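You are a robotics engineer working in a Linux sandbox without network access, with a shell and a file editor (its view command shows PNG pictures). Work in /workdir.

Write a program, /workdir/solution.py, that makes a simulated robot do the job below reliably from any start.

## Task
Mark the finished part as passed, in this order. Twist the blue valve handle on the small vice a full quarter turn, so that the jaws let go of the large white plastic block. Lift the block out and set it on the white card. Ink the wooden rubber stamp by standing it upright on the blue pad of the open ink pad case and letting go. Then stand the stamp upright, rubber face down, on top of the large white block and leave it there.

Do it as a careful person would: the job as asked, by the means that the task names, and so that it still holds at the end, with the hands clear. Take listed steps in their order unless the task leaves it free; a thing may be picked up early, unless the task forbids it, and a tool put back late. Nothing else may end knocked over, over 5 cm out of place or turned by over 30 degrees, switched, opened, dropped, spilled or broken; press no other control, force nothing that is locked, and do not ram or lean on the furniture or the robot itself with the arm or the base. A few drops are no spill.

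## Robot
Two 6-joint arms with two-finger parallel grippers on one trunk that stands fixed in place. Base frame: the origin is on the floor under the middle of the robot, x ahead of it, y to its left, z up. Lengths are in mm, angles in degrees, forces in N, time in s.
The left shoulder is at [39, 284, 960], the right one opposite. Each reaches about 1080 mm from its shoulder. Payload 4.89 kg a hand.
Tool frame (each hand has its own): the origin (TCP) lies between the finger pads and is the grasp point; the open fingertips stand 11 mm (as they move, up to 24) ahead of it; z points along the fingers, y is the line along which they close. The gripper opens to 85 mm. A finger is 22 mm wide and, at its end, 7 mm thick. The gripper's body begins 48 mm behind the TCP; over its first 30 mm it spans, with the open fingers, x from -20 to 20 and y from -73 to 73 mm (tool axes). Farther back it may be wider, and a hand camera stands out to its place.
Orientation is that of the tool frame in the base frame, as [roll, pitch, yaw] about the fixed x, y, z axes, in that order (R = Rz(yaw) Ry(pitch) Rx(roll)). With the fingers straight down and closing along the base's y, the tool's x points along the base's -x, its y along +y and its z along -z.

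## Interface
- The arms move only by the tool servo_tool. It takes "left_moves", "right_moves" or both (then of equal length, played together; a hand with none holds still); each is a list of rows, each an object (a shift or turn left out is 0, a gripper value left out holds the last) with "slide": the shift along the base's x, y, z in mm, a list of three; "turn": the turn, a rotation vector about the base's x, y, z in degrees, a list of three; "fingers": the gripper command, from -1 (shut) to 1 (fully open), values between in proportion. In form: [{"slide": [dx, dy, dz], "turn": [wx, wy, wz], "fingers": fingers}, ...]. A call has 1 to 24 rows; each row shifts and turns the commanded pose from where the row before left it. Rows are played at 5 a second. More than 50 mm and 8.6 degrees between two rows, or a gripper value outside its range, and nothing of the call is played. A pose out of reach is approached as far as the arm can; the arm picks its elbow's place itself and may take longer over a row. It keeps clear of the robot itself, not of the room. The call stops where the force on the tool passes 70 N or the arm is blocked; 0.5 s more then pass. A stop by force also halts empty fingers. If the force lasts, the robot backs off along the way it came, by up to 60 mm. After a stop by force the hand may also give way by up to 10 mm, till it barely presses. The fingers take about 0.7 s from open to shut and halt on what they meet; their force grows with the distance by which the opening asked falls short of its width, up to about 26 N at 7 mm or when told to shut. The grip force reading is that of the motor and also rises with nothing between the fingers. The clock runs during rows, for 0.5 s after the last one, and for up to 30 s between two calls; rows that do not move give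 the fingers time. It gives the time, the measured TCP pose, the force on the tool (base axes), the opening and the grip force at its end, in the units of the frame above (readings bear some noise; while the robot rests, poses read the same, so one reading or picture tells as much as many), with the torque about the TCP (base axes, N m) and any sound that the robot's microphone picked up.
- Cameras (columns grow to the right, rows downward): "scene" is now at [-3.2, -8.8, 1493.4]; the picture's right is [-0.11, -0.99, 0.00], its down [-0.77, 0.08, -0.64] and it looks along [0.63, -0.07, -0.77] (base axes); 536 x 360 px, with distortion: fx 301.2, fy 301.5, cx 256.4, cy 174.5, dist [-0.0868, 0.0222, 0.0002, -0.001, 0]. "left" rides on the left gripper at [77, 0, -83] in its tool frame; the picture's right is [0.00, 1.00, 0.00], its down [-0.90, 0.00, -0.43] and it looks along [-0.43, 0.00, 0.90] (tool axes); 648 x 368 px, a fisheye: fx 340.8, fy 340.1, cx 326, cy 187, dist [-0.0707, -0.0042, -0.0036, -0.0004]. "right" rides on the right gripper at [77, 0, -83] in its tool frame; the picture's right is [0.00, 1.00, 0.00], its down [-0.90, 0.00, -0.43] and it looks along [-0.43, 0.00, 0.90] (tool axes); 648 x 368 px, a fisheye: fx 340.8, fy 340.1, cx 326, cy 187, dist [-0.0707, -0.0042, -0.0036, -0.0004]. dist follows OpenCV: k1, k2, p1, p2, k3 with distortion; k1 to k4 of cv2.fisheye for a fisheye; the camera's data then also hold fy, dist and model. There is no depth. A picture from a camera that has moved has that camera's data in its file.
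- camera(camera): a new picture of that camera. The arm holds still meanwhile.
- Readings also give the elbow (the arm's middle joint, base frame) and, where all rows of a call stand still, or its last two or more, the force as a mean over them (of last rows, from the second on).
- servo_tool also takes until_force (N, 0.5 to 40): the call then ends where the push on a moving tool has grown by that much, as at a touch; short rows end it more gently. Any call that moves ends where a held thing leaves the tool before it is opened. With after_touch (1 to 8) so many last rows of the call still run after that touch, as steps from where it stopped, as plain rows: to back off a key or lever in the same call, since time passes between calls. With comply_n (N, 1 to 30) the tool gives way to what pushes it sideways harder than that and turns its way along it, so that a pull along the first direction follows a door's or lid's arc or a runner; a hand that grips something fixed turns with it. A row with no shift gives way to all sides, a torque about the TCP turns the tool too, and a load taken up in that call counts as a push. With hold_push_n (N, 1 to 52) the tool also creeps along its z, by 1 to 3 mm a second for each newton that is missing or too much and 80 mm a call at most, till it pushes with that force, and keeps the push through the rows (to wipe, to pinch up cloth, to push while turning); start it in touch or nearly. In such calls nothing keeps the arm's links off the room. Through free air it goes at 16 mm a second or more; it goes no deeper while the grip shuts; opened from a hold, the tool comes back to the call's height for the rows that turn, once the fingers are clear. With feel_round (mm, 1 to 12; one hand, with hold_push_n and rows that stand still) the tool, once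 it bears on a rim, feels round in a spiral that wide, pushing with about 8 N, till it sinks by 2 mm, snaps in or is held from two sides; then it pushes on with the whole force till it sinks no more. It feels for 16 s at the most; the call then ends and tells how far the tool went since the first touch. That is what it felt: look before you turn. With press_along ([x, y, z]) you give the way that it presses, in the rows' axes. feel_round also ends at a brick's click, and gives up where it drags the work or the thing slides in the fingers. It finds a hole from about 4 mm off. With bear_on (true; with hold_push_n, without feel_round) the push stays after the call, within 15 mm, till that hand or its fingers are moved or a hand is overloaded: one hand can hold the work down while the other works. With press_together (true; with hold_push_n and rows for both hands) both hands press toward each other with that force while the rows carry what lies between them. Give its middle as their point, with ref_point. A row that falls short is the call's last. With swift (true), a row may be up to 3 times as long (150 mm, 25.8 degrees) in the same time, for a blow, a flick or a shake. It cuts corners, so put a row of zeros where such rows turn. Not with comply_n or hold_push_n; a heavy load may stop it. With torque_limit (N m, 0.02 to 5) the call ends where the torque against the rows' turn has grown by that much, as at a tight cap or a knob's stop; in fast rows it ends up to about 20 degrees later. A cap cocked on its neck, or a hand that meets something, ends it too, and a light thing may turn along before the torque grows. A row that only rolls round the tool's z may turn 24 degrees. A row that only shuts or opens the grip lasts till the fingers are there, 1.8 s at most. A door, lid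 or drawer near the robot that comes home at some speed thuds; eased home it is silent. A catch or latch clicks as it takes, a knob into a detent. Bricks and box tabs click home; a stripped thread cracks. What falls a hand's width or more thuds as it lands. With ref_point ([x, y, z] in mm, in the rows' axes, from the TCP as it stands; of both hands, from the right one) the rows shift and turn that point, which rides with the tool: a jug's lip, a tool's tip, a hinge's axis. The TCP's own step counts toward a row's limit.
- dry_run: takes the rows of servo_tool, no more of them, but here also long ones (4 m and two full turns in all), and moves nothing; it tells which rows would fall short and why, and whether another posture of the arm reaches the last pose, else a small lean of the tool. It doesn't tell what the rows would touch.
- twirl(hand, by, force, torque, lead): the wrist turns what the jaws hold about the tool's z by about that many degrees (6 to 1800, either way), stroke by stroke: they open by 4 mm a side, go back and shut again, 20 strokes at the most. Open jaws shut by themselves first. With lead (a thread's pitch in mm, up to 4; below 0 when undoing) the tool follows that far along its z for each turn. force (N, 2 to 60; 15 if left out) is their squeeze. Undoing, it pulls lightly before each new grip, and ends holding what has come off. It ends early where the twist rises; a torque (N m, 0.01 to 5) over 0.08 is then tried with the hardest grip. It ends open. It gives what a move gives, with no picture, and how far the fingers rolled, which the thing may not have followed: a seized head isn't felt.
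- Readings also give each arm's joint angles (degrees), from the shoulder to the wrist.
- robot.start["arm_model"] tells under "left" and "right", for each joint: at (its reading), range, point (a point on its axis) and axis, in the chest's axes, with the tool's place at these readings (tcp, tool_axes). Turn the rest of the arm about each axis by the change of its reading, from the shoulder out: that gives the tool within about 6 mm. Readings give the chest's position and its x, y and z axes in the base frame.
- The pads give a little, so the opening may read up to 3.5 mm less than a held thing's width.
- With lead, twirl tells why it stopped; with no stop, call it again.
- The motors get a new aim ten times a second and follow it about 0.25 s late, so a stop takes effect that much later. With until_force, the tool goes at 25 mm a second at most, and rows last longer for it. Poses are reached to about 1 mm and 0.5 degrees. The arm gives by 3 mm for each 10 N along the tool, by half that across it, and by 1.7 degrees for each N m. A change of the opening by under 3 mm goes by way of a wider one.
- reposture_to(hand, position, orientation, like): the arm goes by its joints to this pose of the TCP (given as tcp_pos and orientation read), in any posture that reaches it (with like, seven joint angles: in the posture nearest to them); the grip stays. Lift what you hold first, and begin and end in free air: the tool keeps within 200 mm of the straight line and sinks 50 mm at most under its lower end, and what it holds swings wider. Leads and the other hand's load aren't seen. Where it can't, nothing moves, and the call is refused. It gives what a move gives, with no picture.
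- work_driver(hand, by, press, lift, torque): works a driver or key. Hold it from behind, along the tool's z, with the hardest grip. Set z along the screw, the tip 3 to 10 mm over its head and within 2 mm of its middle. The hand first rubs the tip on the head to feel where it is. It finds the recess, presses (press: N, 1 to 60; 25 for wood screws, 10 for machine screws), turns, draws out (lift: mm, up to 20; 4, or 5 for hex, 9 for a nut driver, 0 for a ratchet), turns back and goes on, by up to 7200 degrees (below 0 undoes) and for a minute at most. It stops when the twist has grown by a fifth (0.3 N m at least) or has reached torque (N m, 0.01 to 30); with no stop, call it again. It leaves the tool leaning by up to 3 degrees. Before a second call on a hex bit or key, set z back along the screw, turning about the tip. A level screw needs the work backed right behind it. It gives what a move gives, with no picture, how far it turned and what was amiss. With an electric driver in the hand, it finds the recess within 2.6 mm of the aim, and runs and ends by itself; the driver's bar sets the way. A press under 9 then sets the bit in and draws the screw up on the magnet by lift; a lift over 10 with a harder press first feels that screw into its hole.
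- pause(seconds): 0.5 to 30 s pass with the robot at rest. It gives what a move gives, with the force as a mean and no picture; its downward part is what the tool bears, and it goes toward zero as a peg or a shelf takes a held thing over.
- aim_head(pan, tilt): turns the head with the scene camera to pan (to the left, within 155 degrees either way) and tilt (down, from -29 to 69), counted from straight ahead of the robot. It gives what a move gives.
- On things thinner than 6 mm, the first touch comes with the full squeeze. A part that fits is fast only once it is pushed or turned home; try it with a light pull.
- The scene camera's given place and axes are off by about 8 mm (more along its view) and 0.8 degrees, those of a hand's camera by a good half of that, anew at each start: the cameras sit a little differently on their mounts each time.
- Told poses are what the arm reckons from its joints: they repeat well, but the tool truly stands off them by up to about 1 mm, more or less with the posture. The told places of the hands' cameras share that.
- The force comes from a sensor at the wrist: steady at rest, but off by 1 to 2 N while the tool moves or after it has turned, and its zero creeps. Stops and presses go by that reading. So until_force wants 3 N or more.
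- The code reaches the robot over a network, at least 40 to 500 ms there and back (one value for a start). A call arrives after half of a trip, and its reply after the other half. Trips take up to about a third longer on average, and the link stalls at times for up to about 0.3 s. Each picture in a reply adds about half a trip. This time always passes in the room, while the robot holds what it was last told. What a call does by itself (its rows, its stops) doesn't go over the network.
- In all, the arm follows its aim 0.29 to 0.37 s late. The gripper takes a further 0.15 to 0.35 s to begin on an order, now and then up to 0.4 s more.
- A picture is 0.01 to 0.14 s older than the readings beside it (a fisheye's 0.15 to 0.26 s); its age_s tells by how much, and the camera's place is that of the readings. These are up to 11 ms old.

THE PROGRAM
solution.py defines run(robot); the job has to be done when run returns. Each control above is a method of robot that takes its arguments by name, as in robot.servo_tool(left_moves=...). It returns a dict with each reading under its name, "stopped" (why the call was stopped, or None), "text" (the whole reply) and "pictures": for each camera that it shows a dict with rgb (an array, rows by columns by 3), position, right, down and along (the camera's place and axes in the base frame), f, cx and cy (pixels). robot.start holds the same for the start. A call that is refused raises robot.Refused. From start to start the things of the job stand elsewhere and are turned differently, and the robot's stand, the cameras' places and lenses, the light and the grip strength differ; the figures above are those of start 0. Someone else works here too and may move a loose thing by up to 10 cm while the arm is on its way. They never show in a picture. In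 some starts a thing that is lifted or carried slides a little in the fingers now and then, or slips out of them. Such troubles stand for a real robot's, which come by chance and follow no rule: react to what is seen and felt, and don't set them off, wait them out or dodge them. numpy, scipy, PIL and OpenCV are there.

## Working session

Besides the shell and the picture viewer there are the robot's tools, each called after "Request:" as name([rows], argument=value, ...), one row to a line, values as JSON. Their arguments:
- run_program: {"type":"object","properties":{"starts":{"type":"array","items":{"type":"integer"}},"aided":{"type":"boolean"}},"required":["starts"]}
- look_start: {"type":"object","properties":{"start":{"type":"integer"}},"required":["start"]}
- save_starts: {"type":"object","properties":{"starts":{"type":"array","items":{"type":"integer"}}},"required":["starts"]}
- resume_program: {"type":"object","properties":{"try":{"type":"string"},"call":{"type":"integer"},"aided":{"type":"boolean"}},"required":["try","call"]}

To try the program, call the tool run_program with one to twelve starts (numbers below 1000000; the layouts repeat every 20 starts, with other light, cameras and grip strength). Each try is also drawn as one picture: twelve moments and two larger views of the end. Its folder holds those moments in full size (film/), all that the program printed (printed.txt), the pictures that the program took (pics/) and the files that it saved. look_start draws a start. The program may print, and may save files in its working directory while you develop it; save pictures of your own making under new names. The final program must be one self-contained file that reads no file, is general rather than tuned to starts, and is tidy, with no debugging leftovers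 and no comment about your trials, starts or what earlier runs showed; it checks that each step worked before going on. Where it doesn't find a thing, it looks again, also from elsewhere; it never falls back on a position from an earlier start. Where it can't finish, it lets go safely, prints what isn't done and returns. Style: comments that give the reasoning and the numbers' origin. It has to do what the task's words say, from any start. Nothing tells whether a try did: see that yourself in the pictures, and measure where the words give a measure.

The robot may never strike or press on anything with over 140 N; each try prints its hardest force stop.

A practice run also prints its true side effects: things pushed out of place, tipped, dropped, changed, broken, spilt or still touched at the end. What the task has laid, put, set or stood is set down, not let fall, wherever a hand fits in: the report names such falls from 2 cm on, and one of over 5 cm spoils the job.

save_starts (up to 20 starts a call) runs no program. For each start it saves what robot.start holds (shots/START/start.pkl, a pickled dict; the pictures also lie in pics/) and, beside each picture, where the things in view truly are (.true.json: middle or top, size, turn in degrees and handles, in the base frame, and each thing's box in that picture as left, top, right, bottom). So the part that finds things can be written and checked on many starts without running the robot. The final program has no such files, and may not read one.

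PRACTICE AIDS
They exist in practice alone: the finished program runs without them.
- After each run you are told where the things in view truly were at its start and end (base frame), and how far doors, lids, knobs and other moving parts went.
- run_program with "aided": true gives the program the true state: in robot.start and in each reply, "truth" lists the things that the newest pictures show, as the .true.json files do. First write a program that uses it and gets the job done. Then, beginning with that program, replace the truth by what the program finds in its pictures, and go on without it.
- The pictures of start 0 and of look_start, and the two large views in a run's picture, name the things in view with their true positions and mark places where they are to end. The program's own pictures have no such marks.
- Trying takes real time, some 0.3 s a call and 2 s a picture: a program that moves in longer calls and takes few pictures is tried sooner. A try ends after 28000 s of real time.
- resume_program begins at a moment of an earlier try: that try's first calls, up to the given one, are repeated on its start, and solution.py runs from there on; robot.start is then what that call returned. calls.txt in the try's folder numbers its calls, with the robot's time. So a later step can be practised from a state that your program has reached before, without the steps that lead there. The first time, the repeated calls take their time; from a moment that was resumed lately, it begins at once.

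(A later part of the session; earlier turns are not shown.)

Request:
run_program(starts=[2], aided=true)

```text
start 2: the program ran to its end; ended at 30 s after 26 calls; force stops 0; side effects: none; picture: runs/002_start2/film.png
truly, at the start (base frame, mm): vice valve middle [800.0, -195.0, 881.0], turned to 90.0 degrees (shut 0.0, open 90.0); large plastic block middle [750.0, -110.0, 862.0], turned -90.0 degrees; inspection card middle [549.0, -180.0, 830.0], turned -74.0 degrees; rubber stamp middle [532.0, 166.0, 869.0], turned 80.0 degrees; ink pad top [559.0, 29.0, 844.0], turned -165.0 degrees; ink pad middle [568.0, -6.0, 838.0], turned -165.0 degrees; vice jaw middle [750.0, -138.0, 852.0], slid to 16.4 (shut 0.0, open 40.0)
truly, at the end (base frame, mm): vice valve middle [800.0, -195.0, 881.0], turned to 90.0 degrees (shut 0.0, open 90.0); large plastic block middle [750.0, -110.0, 862.0], turned -90.0 degrees; inspection card middle [549.0, -180.0, 830.0], turned -74.0 degrees; rubber stamp middle [532.0, 166.0, 869.0], turned 80.0 degrees; ink pad top [559.0, 29.0, 844.0], turned -165.0 degrees; ink pad middle [568.0, -6.0, 838.0], turned -165.0 degrees; vice jaw middle [750.0, -138.0, 852.0], slid to 16.4 (shut 0.0, open 40.0); scan key middle [945.0, -230.0, 914.0], slid to -0.0 (shut 0.0, open 4.0); index key middle [945.0, -165.0, 914.0], slid to -0.0 (shut 0.0, open 4.0); emergency stop middle [1005.0, -225.0, 938.0], slid to 0.0 (shut 0.0, open 8.0); reset key middle [945.0, -100.0, 914.0], slid to -0.0 (shut 0.0, open 4.0); main switch middle [1006.0, -102.0, 918.0], turned to 0.0 degrees (shut 0.0, open 90.0); indexing table middle [890.0, 150.0, 874.0], turned to 0.0 degrees (shut 0.0, open 36000.0); blocks drawer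 middle [541.0, 104.0, 540.0], slid to 0.0 (shut 0.0, open 380.0); brass cube middle [849.0, 318.0, 850.0], turned -90.0 degrees
truly, parts that move: vice valve turns from 0 (shut) to 90 (open) degrees: 90 at the start, 90 to 90 on the way, 90 at the end; vice jaw slides from 0 (shut) to 40 (open) mm: 16.4 at the start, 16.4 to 16.4 on the way, 16.4 at the end; index key slides from 0 (shut) to 4 (open) mm: -0 at the start, -0 to -0 on the way, -0 at the end; reset key slides from 0 (shut) to 4 (open) mm: -0 at the start, -0 to -0 on the way, -0 at the end; scan key slides from 0 (shut) to 4 (open) mm: -0 at the start, -0 to -0 on the way, -0 at the end; emergency stop slides from 0 (shut) to 8 (open) mm: 0 at the start, 0 to 0 on the way, 0 at the end; main switch turns from 0 (shut) to 90 (open) degrees: 0 at the start, 0 to 0 on the way, 0 at the end; indexing table turns from 0 (shut) to 36000 (open) degrees: 0 at the start, 0 to 0 on the way, 0 at the end
go right [ 720. -155. 1011.] -> [719.5, -154.8, 1010.7] [-179.9, -0.2, 180.0] None []
time_s: 2.1
left_tcp_pos: [457.7, 124.8, 1185.4]
left_orientation: [-180.0, 0.1, -180.0]
left_wrist_force: [-0.1, -0.5, 0.2]
left_moment: [0.09, 0.0, 0.0]
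left_finger_gap: 85.2
left_finger_force: 0.0
left_joint angles: [20.9, -1.8, 0.0, 85.5, 83.9, 90.0, 20.9]
left_elbow: [44.9, 418.0, 1385.1]
right_tcp_pos: [719.5, -154.8, 1010.7]
right_orientation: [-179.9, -0.2, 180.0]
right_wrist_force: [-0.5, -0.7, -0.1]
right_moment: [0.1, -0.07, 0.01]
right_finger_gap: 85.2
right_finger_force: 0.1
right_joint angles: [11.0, 30.2, 0.0, 70.7, 100.7, 90.0, 11.1]
right_elbow: [269.1, -372.0, 1326.8]
right joints allow a turn about the tool's z of: [160.0, -180.0]
chest position: [-0.1, 0.0, 960.0]
chest axes: [[1.0, 0.0001, 0.0001], [-0.0001, 1.0, 0.0], [-0.0001, 0.0, 1.0]]
head pan, tilt: [0.9, 44.2]
dict_keys(['stopped', 'text', 'time_s', 'left_tcp_pos', 'left_orientation', 'left_wrist_force', 'left_moment', 'left_finger_gap', 'left_finger_force', 'left_joint angles', 'left_elbow', 'right_tcp_pos', 'right_orientation', 'right_wrist_force', 'right_moment', 'right_finger_gap', 'right_finger_force', 'right_joint angles', 'right_elbow', "right joints allow a turn about the tool's z of", 'chest position', 'chest axes', 'head pan, tilt', 'truth', 'pictures'])
taken
dict_keys(['stopped', 'text', 'taken', 'truth', 'pictures'])
go right [ 770. -195.  961.] -> [770.2, -195.6, 961.2] [179.9, 0.1, 179.9] None []
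go right [ 800. -195.  931.] -> [800.0, -194.4, 930.1] [179.9, 0.1, 179.9] None []
go right [ 780. -195.  951.] -> [780.6, -195.0, 951.9] [-180.0, 0.1, 135.1] None []
go right [ 780. -195.  951.] -> [779.7, -195.1, 950.5] [-179.8, 0.1, -134.7] None []
go right [ 750. -110.  942.] -> [749.3, -109.7, 942.4] [-179.9, 0.0, 179.7] None []
go right [ 690. -165.  941.] -> [689.5, -165.4, 940.7] [179.9, 34.8, 180.0] None []
go right [ 760. -315.  941.] -> [759.9, -315.1, 941.4] [179.8, 35.1, -89.9] None []
go left [532. 166. 999.] -> [531.5, 166.1, 998.9] [180.0, -0.1, 180.0] None []
go left [532. 166. 939.] -> [532.1, 165.9, 938.8] [180.0, 0.0, 180.0] None []
go left [472. 166. 909.] -> [472.5, 166.2, 909.5] [179.8, 44.9, 179.9] None []
go left [472. 166. 999.] -> [472.1, 165.4, 998.5] [180.0, 0.1, -179.9] None []
go left [559.  29. 944.] -> [558.6, 29.3, 944.0] [180.0, 0.0, -179.9] None []
```

```bash
cd /workdir && ls runs/002_start2 runs/002_start2/pics runs/002_start2/film; cat runs/002_start2/calls.txt | cut -c1-150; cat > dev/mont.py <<'EOF'
import sys,cv2,numpy as np,glob
# usage: mont.py out cols scale files...
out,cols,sc=sys.argv[1],int(sys.argv[2]),float(sys.argv[3])
ims=[]
for f in sys.argv[4:]:
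    im=cv2.imread(f); im=cv2.resize(im,None,fx=sc,fy=sc,interpolation=cv2.INTER_CUBIC if sc>1 else cv2.INTER_AREA)
    p=f.split('/')
    cv2.putText(im,(p[-3] if len(p)>2 else '')+' '+p[-1][:-4],(5,16),0,0.5,(0,0,255),1)
    ims.append(im)
H=max(i.shape[0] for i in ims);W=max(i.shape[1] for i in ims)
ims=[cv2.copyMakeBorder(i,0,H-i.shape[0],0,W-i.shape[1],0) for i in ims]
while len(ims)%cols: ims.append(np.zeros_like(ims[0]))
cv2.imwrite(out,np.vstack([np.hstack(ims[i:i+cols]) for i in range(0,len(ims),cols)]))
EOF
python3 dev/mont.py dev/m.png 2 1.2 $(ls runs/002_start2/pics/*right.png | tail -8);  python3 dev/mont.py dev/m2.png 2 1.2 $(ls runs/002_start2/pics/*left.png | tail -4)
```

```text
runs/002_start2:
calls.txt
film
film.png
pics
printed.txt
solution.py

runs/002_start2/film:
00_0s.png
01_5s.png
02_5s.png
03_11s.png
04_11s.png
05_19s.png
06_19s.png
07_25s.png
08_25s.png
09_29s.png
10_29s.png
11_30s.png

runs/002_start2/pics:
000_left.json
000_left.png
000_right.json
000_right.png
000_scene.json
000_scene.png
002_right.json
002_right.png
004_right.json
004_right.png
007_right.json
007_right.png
009_right.json
009_right.png
012_right.json
012_right.png
014_right.json
014_right.png
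016_right.json
016_right.png
019_right.json
019_right.png
021_left.json
021_left.png
023_left.json
023_left.png
026_left.json
026_left.png
029_left.json
029_left.png
030_scene.json
030_scene.png
1 2.1 s servo_tool
2 2.3 s camera
3 3.6 s servo_tool
4 3.8 s camera
5 5.1 s servo_tool
6 5.2 s camera
7 7.3 s servo_tool
8 7.5 s camera
9 10.8 s servo_tool
10 11.0 s camera
11 13.1 s servo_tool
12 13.3 s camera
13 15.4 s servo_tool
14 15.6 s camera
15 18.9 s servo_tool
16 19.1 s camera
17 21.0 s servo_tool
18 21.1 s camera
19 22.5 s servo_tool
20 22.6 s camera
21 24.7 s servo_tool
22 24.9 s camera
23 27.1 s servo_tool
24 28.9 s servo_tool
25 29.1 s camera
26 29.3 s camera
```

View /workdir/dev/m.png

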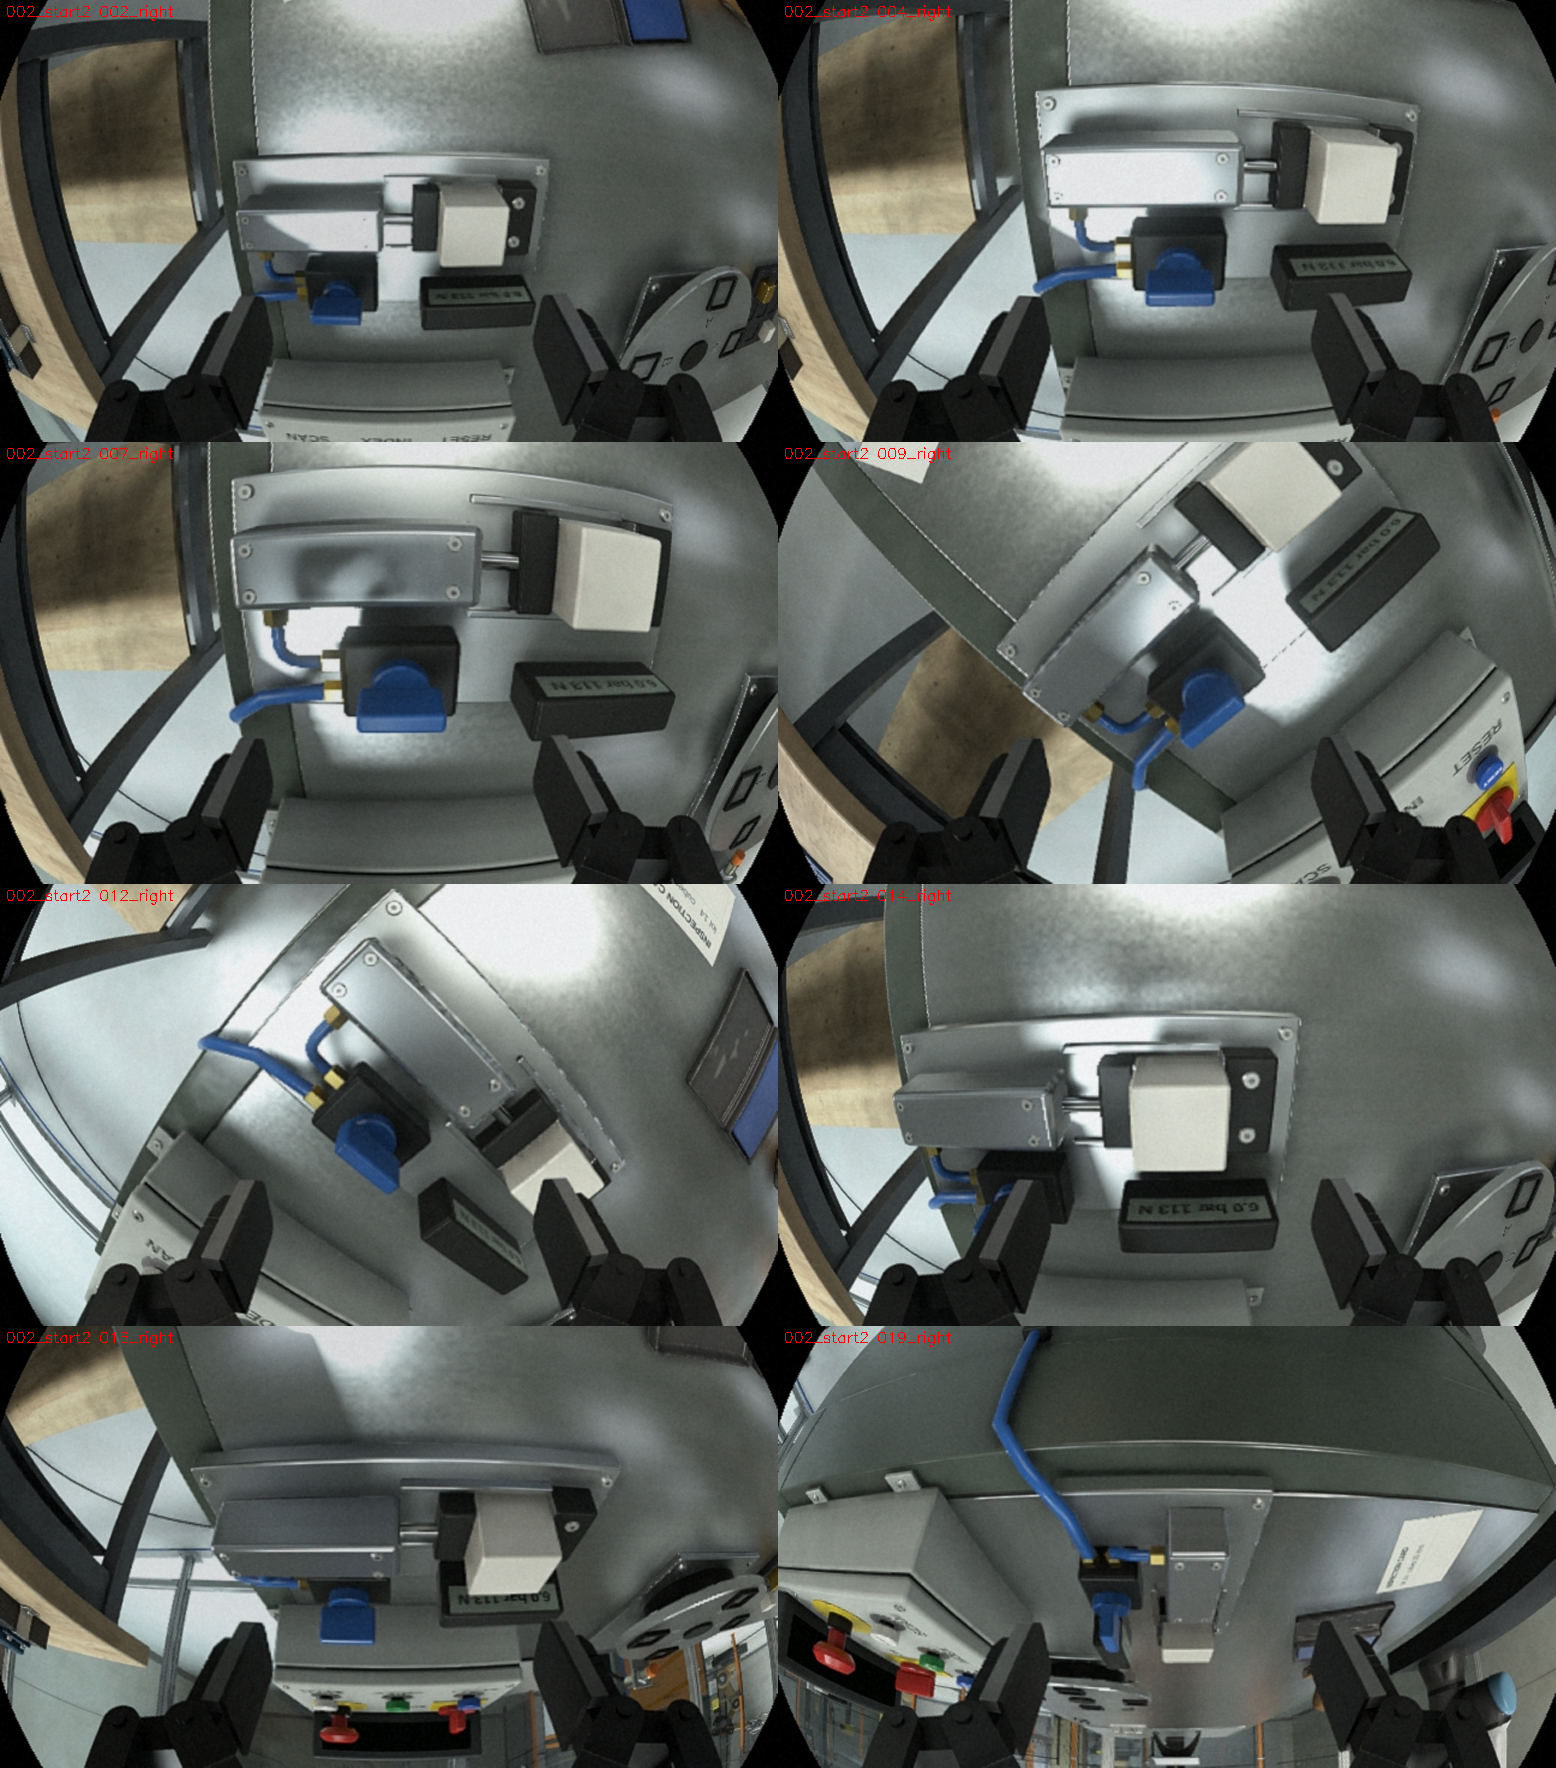

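View /workdir/dev/m2.png

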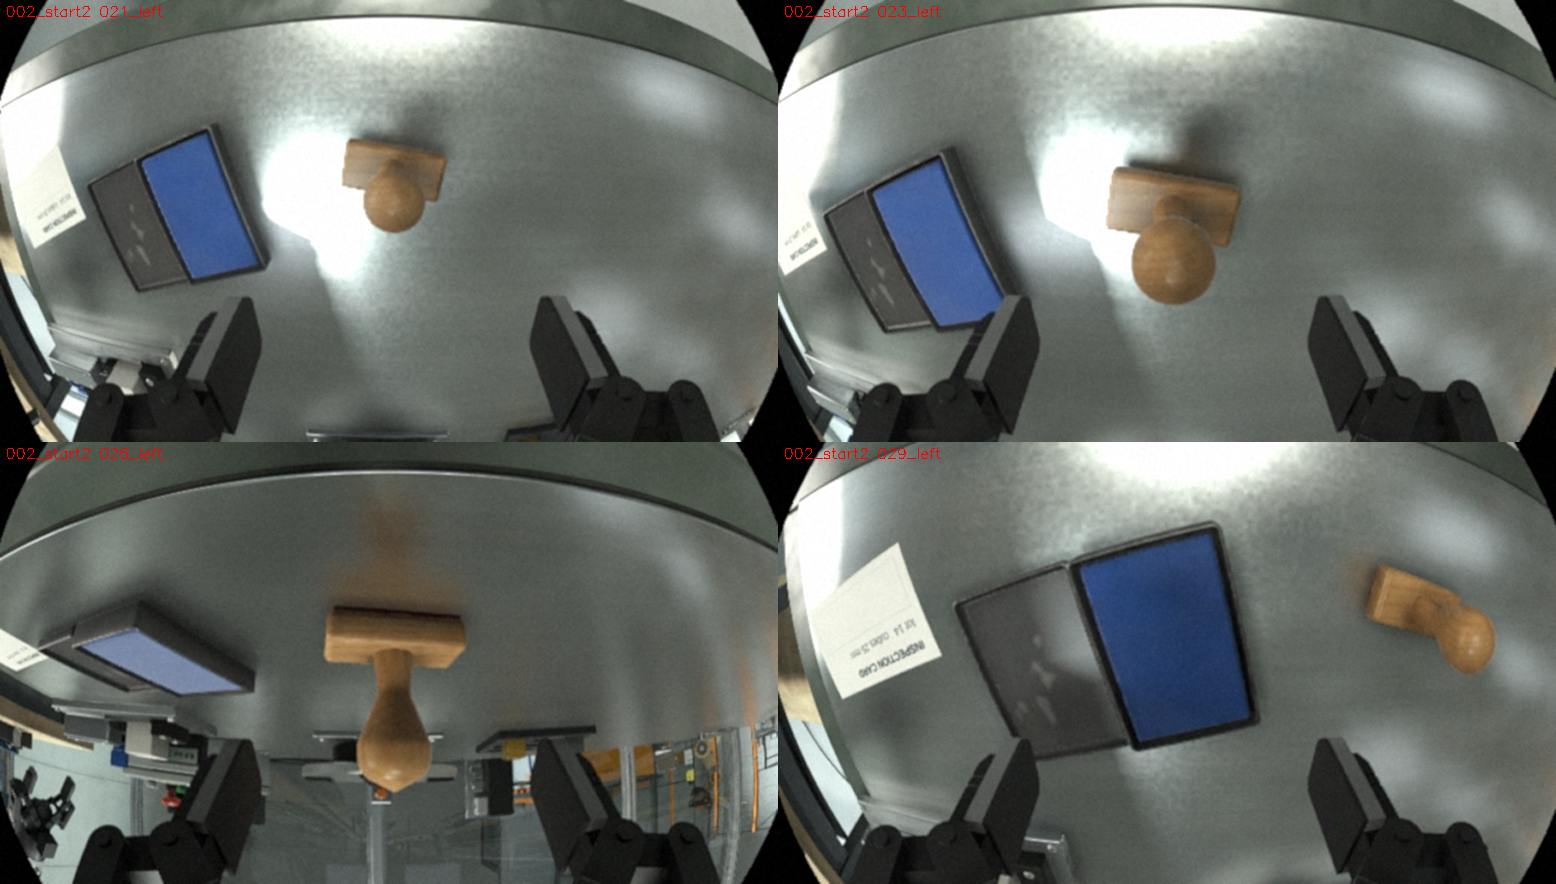

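```bash
cd /workdir && cat > dev/lib.py <<'EOF'
import numpy as np, cv2, json, pickle
from scipy.spatial.transform import Rotation as Rot
class V:
    def __init__(s, p, m=np.zeros(6)):
        s.p=p; s.rgb=p['rgb']
        A=np.array([p['right'],p['down'],p['along']],float).T
        s.pos=np.array(p['position'],float)+A@m[:3]
        s.A=A@Rot.from_rotvec(m[3:],degrees=True).as_matrix()
    def proj(s,P):
        q=(np.asarray(P,float)-s.pos)@s.A; p=s.p; k=p['dist']
        x,y,z=q[...,0],q[...,1],q[...,2]
        if p['model']=='fisheye':
            r=np.hypot(x,y)+1e-9; t=np.arctan2(r,z); t2=t*t
            g=t*(1+t2*(k[0]+t2*(k[1]+t2*(k[2]+t2*k[3]))))/r
            u,v=x*g,y*g
        else:
            x=x/z;y=y/z;r2=x*x+y*y;g=1+r2*(k[0]+r2*(k[1]+r2*k[4]))
            u=x*g+2*k[2]*x*y+k[3]*(r2+2*x*x);v=y*g+k[2]*(r2+2*y*y)+2*k[3]*x*y
        return np.stack([p['f']*u+p['cx'],p['fy']*v+p['cy']],-1)
    def ray(s,uv):
        p=s.p;K=np.array([[p['f'],0,p['cx']],[0,p['fy'],p['cy']],[0,0,1.]])
        uv=np.array(uv,float).reshape(-1,1,2)
        n=(cv2.fisheye if p['model']=='fisheye' else cv2).undistortPoints(uv,K,np.array(p['dist'],float)).reshape(-1,2)
        d=np.c_[n,np.ones(len(n))]@s.A.T
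        return d/np.linalg.norm(d,axis=1)[:,None]
    def hit(s,uv,z,ax=2):
        d=s.ray(uv); return s.pos+d*((z-s.pos[ax])/d[:,ax])[:,None]
def load(f):
    p=json.load(open(f[:-4]+'.json')); p['rgb']=cv2.imread(f)[...,::-1].copy(); return p
def zoom(rgb,x0,y0,w,h,k,pts=(),grid=10):
    im=cv2.resize(np.ascontiguousarray(rgb[y0:y0+h,x0:x0+w,::-1]),None,fx=k,fy=k,interpolation=cv2.INTER_CUBIC)
    if grid:
        for x in range((x0//grid+1)*grid,x0+w,grid):
            X=int((x-x0+.5)*k); cv2.line(im,(X,0),(X,8),(0,0,255),1); cv2.putText(im,str(x),(X-10,20),0,.35,(0,0,255),1)
        for y in range((y0//grid+1)*grid,y0+h,grid):
            Y=int((y-y0+.5)*k); cv2.line(im,(0,Y),(8,Y),(0,0,255),1); cv2.putText(im,str(y),(10,Y+4),0,.35,(0,0,255),1)
    for u,v in pts: cv2.circle(im,(int((u-x0+.5)*k),int((v-y0+.5)*k)),1,(0,0,255),-1)
    return im
EOF
python3 -c "
import sys; sys.path.insert(0,'dev')
from lib import *
p=load('runs/002_start2/pics/021_left.png')
g=(255*(p['rgb']/255.)**.55).astype(np.uint8)
a=zoom(g,40,230,200,138,4,grid=20); b=zoom(g,420,230,200,138,4,grid=20)
p=load('runs/002_start2/pics/026_left.png'); c=zoom(p['rgb'],260,125,140,175,3,grid=20)
p=load('runs/002_start2/pics/007_right.png'); d=zoom(p['rgb'],280,145,108,105,5)
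p=load('runs/002_start2/pics/019_right.png'); e=zoom(p['rgb'],230,185,108,105,5)
bot=np.hstack([c,d,e]); bot=cv2.copyMakeBorder(bot,0,0,0,1600-bot.shape[1],0)
cv2.imwrite('dev/m.png',np.vstack([np.hstack([a,b]),bot]))
"
```

```text
(no output)
```

View /workdir/dev/m.png

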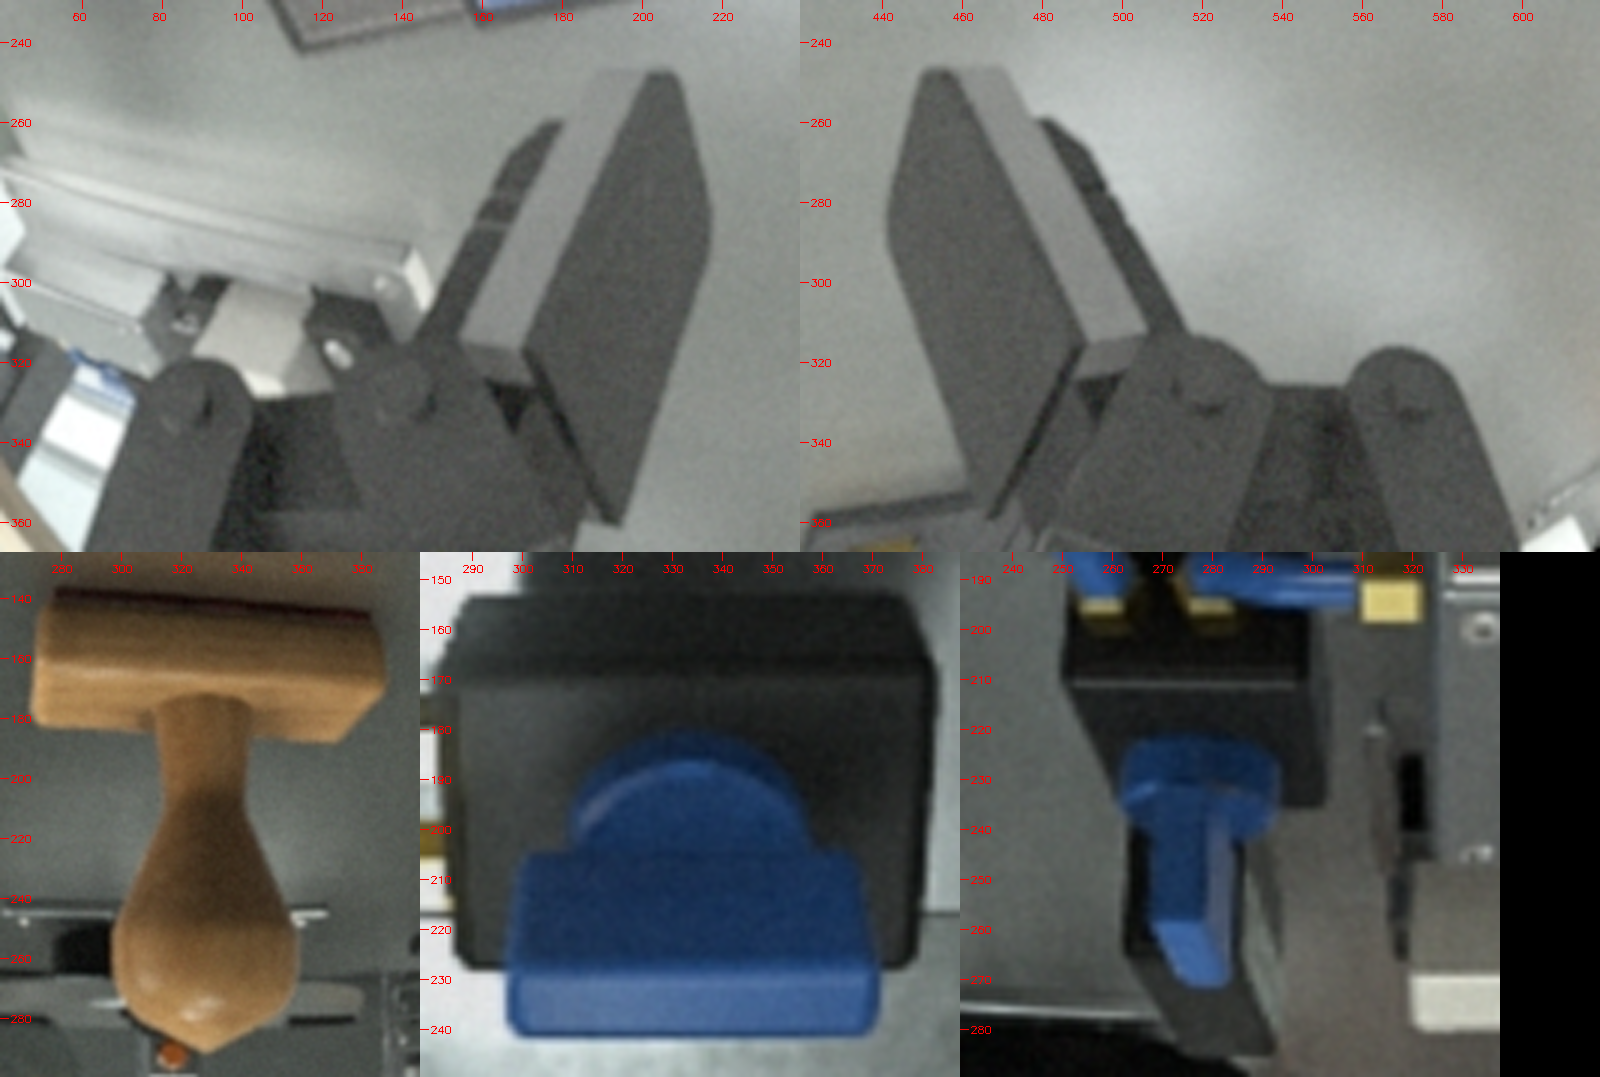

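```bash
cd /workdir && cat > solution.py <<'EOF'
import numpy as np, pickle
from scipy.spatial.transform import Rotation as Rot

def down(yaw, pitch=0.0):
    return Rot.from_euler('z', yaw, degrees=True) * Rot.from_euler('y', 180+pitch, degrees=True)
def F(gap): return float(np.clip(gap/42.5-1,-1,1))
def near(a, ref, per): return (a-ref+per/2)%per-per/2+ref

class Bot:
    def __init__(s, robot):
        s.r = robot; s.last = robot.start; s.T={}; s.upd(robot.start); s.shots=[]; s.log=open('log.txt','w')
    def upd(s,r):
        for t in r.get('truth',[]): s.T[t['name']+('_top' if 'top' in t else '')]=t
    def pose(s, h):
        return np.array(s.last[h+'_tcp_pos']), Rot.from_euler('xyz', s.last[h+'_orientation'], degrees=True)
    def note(s,h,tag):
        l=s.last
        extra=[x for x in l['text'].split('\n') if not x.startswith(('left','right','chest','head','time'))]
        print(tag,h,l['time_s'],l[h+'_tcp_pos'],l[h+'_orientation'],'F',l[h+'_wrist_force'],'M',l[h+'_moment'],'gap',l[h+'_finger_gap'],l[h+'_finger_force'],l['stopped'],extra,file=s.log,flush=True)
    def go(s, h, p, R, fingers=None, step=45, tag='go', **kw):
        p0, R0 = s.pose(h)
        d = np.array(p)-p0; w = (R*R0.inv()).as_rotvec(degrees=True)
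        n = int(max(1, np.ceil(np.linalg.norm(d)/step), np.ceil(np.linalg.norm(w)/8)))
        rows = [dict(slide=(d/n).tolist(), turn=(w/n).tolist()) for _ in range(n)]
        if fingers is not None: rows[0]['fingers'] = fingers
        for i in range(0, n, 24):
            s.last = s.r.servo_tool(**{h+'_moves': rows[i:i+24]}, **kw)
        s.note(h,tag)
        return s.last
    def rows(s,h,rows,tag='rows',**kw):
        s.last = s.r.servo_tool(**{h+'_moves': rows}, **kw); s.note(h,tag)
    def grip(s,h,f): s.rows(h,[dict(fingers=f),{},{}],'grip')
    def look(s,c,tag):
        r=s.r.camera(camera=c); s.upd(r)
        s.shots.append(dict(tag=tag,cam=c,pic=r['pictures'][c],truth=r['truth'],read={k:v for k,v in s.last.items() if k not in('pictures','truth')}))
        print('look',tag,[(t['name'].split()[-1],t.get('centre',t.get('top')),t.get('yaw',t.get('now')),t.get('tilt')) for t in r['truth'] if t['name'] in('vice valve','large plastic block','rubber stamp','inspection card') or 'top' in t],file=s.log,flush=True)

def run(robot):
    b = Bot(robot)
    try: job(b)
    finally: pickle.dump(b.shots,open('shots.pkl','wb'))

def job(b):
    T=b.T; C=lambda n: np.array(T[n].get('centre',T[n].get('top')))
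    v=C('vice valve'); h='right'
    b.go(h, C('inspection card')+[0,0,170], down(0)); b.look(h,'card_far')
    b.go(h, v+[-80, 40, 110], down(0)); b.look(h,'vice')
    b.go(h, v+[-15, 0, 65], down(-90)); b.look(h,'valve')
    b.go(h, v+[0, 0, 50], down(-90),F(35))
    b.go(h, v+[0, 0, 21], down(-90),until_force=8)
    b.grip(h,-1)
    for i in range(7):
        b.rows(h,[dict(turn=[0,0,7])]*2,torque_limit=0.6)
        if b.last['stopped']: break
    b.grip(h,F(35))
    b.go(h, v+[0, 0, 65], b.pose(h)[1]); b.go(h, v+[-15, 0, 65], down(0),1); b.look(h,'valve_after')
    blk=C('large plastic block')
    b.go(h, blk+[0,0,85], down(0)); b.look(h,'block')
    blk=C('large plastic block')
    b.go(h, blk+[0,0,55], down(0),F(62))
    b.go(h, blk+[0,0,25], down(0),until_force=8)
    b.grip(h,-1); b.look(h,'block_gripped')
    b.go(h, blk+[0,0,62], down(0)); b.look(h,'block_held')
    c=C('inspection card')
    b.go(h, c+[45,0,94], down(0)); b.look(h,'card_held')
    c=C('inspection card')
    b.go(h, c+[0,0,55], down(0))
    b.go(h, c+[0,0,35], down(0),step=2,until_force=4)
    b.grip(h,1)
    b.go(h, c+[0,0,110], down(0)); b.look(h,'block_set')
    b.go(h, [500,-420,1100], down(0))
    h='left'
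    st=C('rubber stamp'); 
    b.go(h, st+[0,0,150], down(0)); b.look(h,'stamp_far')
    for k in range(2):
        st=C('rubber stamp'); y=near(T['rubber stamp']['yaw']+90,-20,180)
        b.go(h, st+[0,0,90], down(y)); b.look(h,'stamp')
        st=C('rubber stamp'); y=near(T['rubber stamp']['yaw']+90,y,180)
        b.go(h, st+[0,0,70], down(y),F(60))
        b.go(h, st+[0,0,24], down(y),until_force=8)
        b.grip(h,-1)
        b.go(h, st*[1,1,0]+[0,0,925+k*25], down(y)); b.look(h,'stamp_held')
        n=['ink pad_top','large plastic block'][k]; z=[844,870][k]
        p=C(n)*[1,1,0]; y=near(T[n]['yaw']+90,-30,[180,90][k])
        b.go(h, p+[0,0,z+63+22]-down(y).apply([55,0,0]), down(y)); b.look(h,['pad_held','block_stampheld'][k])
        p=C(n)*[1,1,0]; y=near(T[n]['yaw']+90,y,[180,90][k])
        b.go(h, p+[0,0,z+63+15], down(y)); b.look(h,'over')
        b.go(h, p+[0,0,z+63-10], down(y),step=2,until_force=4)
        b.grip(h,1)
        b.go(h, p+[0,0,z+130], down(y)); b.look(h,'stamp_set')
    b.go(h, p+[-50,100,z+200], down(0)); b.look(h,'end'); b.look('scene','end')
EOF
```

```text
(no output)
```

Request:
run_program(starts=[8], aided=true)

```text
start 8: the program ran to its end; ended at 118 s after 71 calls; force stops 0; side effects: none; picture: runs/003_start8/film.png
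truly, at the start (base frame, mm): vice valve middle [900.0, -145.0, 881.0], turned to 90.0 degrees (shut 0.0, open 90.0); large plastic block middle [850.0, -60.0, 862.0], turned -90.0 degrees; inspection card middle [712.0, -100.0, 830.0], turned 82.0 degrees; rubber stamp middle [590.0, 280.0, 869.0], turned -174.0 degrees; ink pad top [735.0, 61.0, 844.0], turned -26.0 degrees
truly, at the end (base frame, mm): vice valve middle [900.0, -145.0, 881.0], turned to -0.0 degrees (shut 0.0, open 90.0); large plastic block middle [712.0, -99.0, 850.0], turned -90.0 degrees; inspection card middle [712.0, -100.0, 830.0], turned 82.0 degrees; rubber stamp middle [712.0, -99.0, 909.0], turned 90.0 degrees; ink pad top [735.0, 61.0, 844.0], turned -26.0 degrees; ink pad middle [751.0, 94.0, 838.0], turned -26.0 degrees; vice jaw middle [850.0, -105.0, 852.0], slid to -0.0 (shut 0.0, open 40.0); indexing table middle [990.0, 200.0, 874.0], turned to 0.0 degrees (shut 0.0, open 36000.0)
truly, parts that move: vice valve turns from 0 (shut) to 90 (open) degrees: 90 at the start, -0 to 90 on the way, -0 at the end; vice jaw slides from 0 (shut) to 40 (open) mm: 16.4 at the start, -0 to 16.4 on the way, -0 at the end; index key slides from 0 (shut) to 4 (open) mm: -0 at the start, -0 to -0 on the way, -0 at the end; reset key slides from 0 (shut) to 4 (open) mm: -0 at the start, -0 to -0 on the way, -0 at the end; scan key slides from 0 (shut) to 4 (open) mm: -0 at the start, -0 to -0 on the way, -0 at the end; emergency stop slides from 0 (shut) to 8 (open) mm: 0 at the start, 0 to 0 on the way, 0 at the end; main switch turns from 0 (shut) to 90 (open) degrees: 0 at the start, 0 to 0 on the way, 0 at the end; indexing table turns from 0 (shut) to 36000 (open) degrees: 0 at the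 start, 0 to 0 on the way, 0 at the end
```

```bash
cd /workdir && cp solution.py dev/aided1.py; grep -v ^look runs/003_start8/log.txt | sed 's/, /,/g; s/None \[\]//' | cut -c1-260 | sed -n '4,14p;18,27p;33,42p'
```

```text
go right 11.1 [900.0,-145.2,930.9] [-179.9,0.3,89.9] F [0.5,-4.9,-3.4] M [0.66,-0.06,-0.03] gap 35.6 0.1 
go right 13.3 [900.2,-145.0,901.8] [179.7,-0.2,89.9] F [-0.4,0.3,0.4] M [-0.03,-0.05,0.01] gap 35.2 0.0 
grip right 15.4 [900.2,-145.0,901.7] [179.7,-0.2,90.5] F [-0.1,0.2,0.5] M [-0.07,-0.06,0.06] gap 8.1 31.4 
rows right 16.8 [899.9,-145.1,901.7] [179.7,-0.2,104.2] F [-1.1,0.4,0.5] M [-0.03,-0.11,-0.02] gap 8.1 31.1 
rows right 18.2 [899.7,-145.2,901.7] [179.7,-0.1,118.1] F [0.1,0.3,0.2] M [-0.15,-0.02,-0.06] gap 8.1 30.7 
rows right 19.6 [899.6,-145.0,901.5] [179.8,-0.2,132.0] F [-4.9,0.2,1.1] M [-0.18,-0.01,-0.04] gap 8.1 30.7 
rows right 21.0 [899.5,-145.2,901.5] [-180.0,-0.2,146.0] F [-4.6,-2.2,0.8] M [-0.11,0.02,-0.06] gap 8.1 31.3 
rows right 22.5 [899.4,-145.4,901.5] [180.0,-0.3,160.0] F [-4.5,-1.9,1.0] M [-0.31,-0.23,-0.05] gap 8.1 30.4 
rows right 23.9 [899.4,-145.8,901.5] [-180.0,-0.5,174.2] F [-4.4,-2.0,1.0] M [-0.28,0.03,-0.05] gap 8.1 30.5 
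rows right 25.5 [899.8,-145.9,901.5] [180.0,-0.3,-177.8] F [0.4,0.4,0.2] M [-0.07,-0.03,-0.54] gap 8.8 30.1 stopped in row 2 (right hand): the torque grew by the amount asked; the commanded pose is now the measured one ['stopped in row 2 (right hand): the torq
grip right 27.5 [899.8,-145.9,901.5] [180.0,-0.3,-177.0] F [0.0,1.0,0.5] M [-0.14,0.01,0.0] gap 35.6 0.0 
go right 35.3 [849.5,-60.2,916.9] [-180.0,-0.1,180.0] F [0.2,0.6,0.3] M [-0.09,0.03,0.01] gap 62.0 0.0 
go right 37.5 [850.6,-59.8,886.7] [-180.0,-0.1,180.0] F [0.0,-0.2,0.5] M [0.02,0.0,-0.01] gap 62.0 0.1 
grip right 40.3 [850.9,-61.1,887.4] [-180.0,-0.1,179.9] F [-0.7,-3.2,0.6] M [-0.14,0.0,0.0] gap 40.0 30.5 
go right 42.3 [849.4,-58.8,923.2] [179.7,-0.1,180.0] F [-0.4,-0.2,-1.3] M [0.02,-0.06,-0.01] gap 40.0 31.1 
go right 44.7 [757.2,-100.1,924.4] [-179.8,0.4,179.9] F [0.1,0.1,-0.9] M [0.0,0.02,-0.01] gap 40.0 30.2 
go right 46.7 [711.9,-100.1,885.2] [-179.8,-0.1,179.9] F [0.2,-0.1,-0.6] M [0.02,0.04,-0.01] gap 40.0 30.5 
go right 49.2 [712.2,-99.6,875.7] [179.8,-0.1,-179.7] F [0.1,0.3,0.2] M [-0.03,-0.04,0.01] gap 40.0 31.1 stopped in row 8 (right hand): the force on the tool changed by as much as was asked; the commanded pose now lies on the row's line,as far along as the too
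grip right 51.6 [712.2,-99.6,875.7] [179.8,-0.1,-179.7] F [-0.1,0.1,-0.1] M [-0.03,-0.03,0.0] gap 85.2 0.0 
go right 53.0 [712.4,-99.6,940.6] [179.8,0.0,-179.7] F [-0.3,0.0,-0.6] M [-0.03,-0.05,-0.01] gap 85.2 0.1 
go right 56.7 [499.3,-420.0,1098.7] [-179.8,0.0,179.9] F [0.4,0.8,-0.6] M [-0.12,0.07,-0.01] gap 85.2 0.0 
go left 71.8 [589.8,280.9,924.0] [-179.8,-0.1,96.2] F [0.1,0.2,-1.1] M [-0.03,0.01,0.0] gap 31.2 30.5 
go left 75.8 [711.0,11.8,929.3] [179.7,0.0,63.9] F [0.8,0.8,0.3] M [-0.14,0.1,-0.01] gap 31.2 31.0 
go left 78.7 [735.1,60.1,921.5] [-179.8,0.0,63.8] F [0.9,1.1,0.0] M [-0.21,0.12,0.0] gap 31.2 31.8 
go left 82.3 [735.4,60.1,907.5] [-179.9,0.0,63.9] F [0.1,0.2,0.9] M [0.0,0.01,-0.01] gap 31.2 30.7 stopped in row 10 (left hand): the force on the tool changed by as much as was asked; the commanded pose now lies on the row's line,as far along as the tool got 
grip left 84.7 [735.3,60.1,907.4] [-179.9,0.0,64.1] F [0.3,0.1,0.3] M [0.03,0.06,-0.01] gap 85.2 0.1 
go left 86.2 [733.9,61.2,973.7] [179.8,0.0,64.1] F [0.3,-0.1,-0.5] M [0.02,0.04,-0.04] gap 85.2 0.1 
go left 92.4 [737.1,61.4,973.8] [-179.8,0.0,-116.0] F [-3.2,-4.8,-6.4] M [0.88,-0.32,0.0] gap 85.2 0.1 
go left 94.8 [736.2,60.7,952.9] [179.8,-0.2,-116.1] F [-3.3,-4.5,-5.5] M [0.83,-0.34,-0.03] gap 60.5 0.0 
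go left 97.7 [735.8,61.4,907.2] [-179.8,0.0,-116.1] F [-0.4,-0.2,0.5] M [0.02,-0.08,0.01] gap 60.5 0.1 
grip left 99.9 [735.9,61.4,907.6] [-179.7,0.0,-116.1] F [-0.9,0.0,0.7] M [-0.01,-0.16,0.0] gap 31.2 30.8 
```

```bash
cd /workdir && python3 dev/mont.py dev/m.png 3 0.8 $(ls runs/003_start8/pics/*.png | tail -n +5 | head -18)
```

```text
(no output)
```

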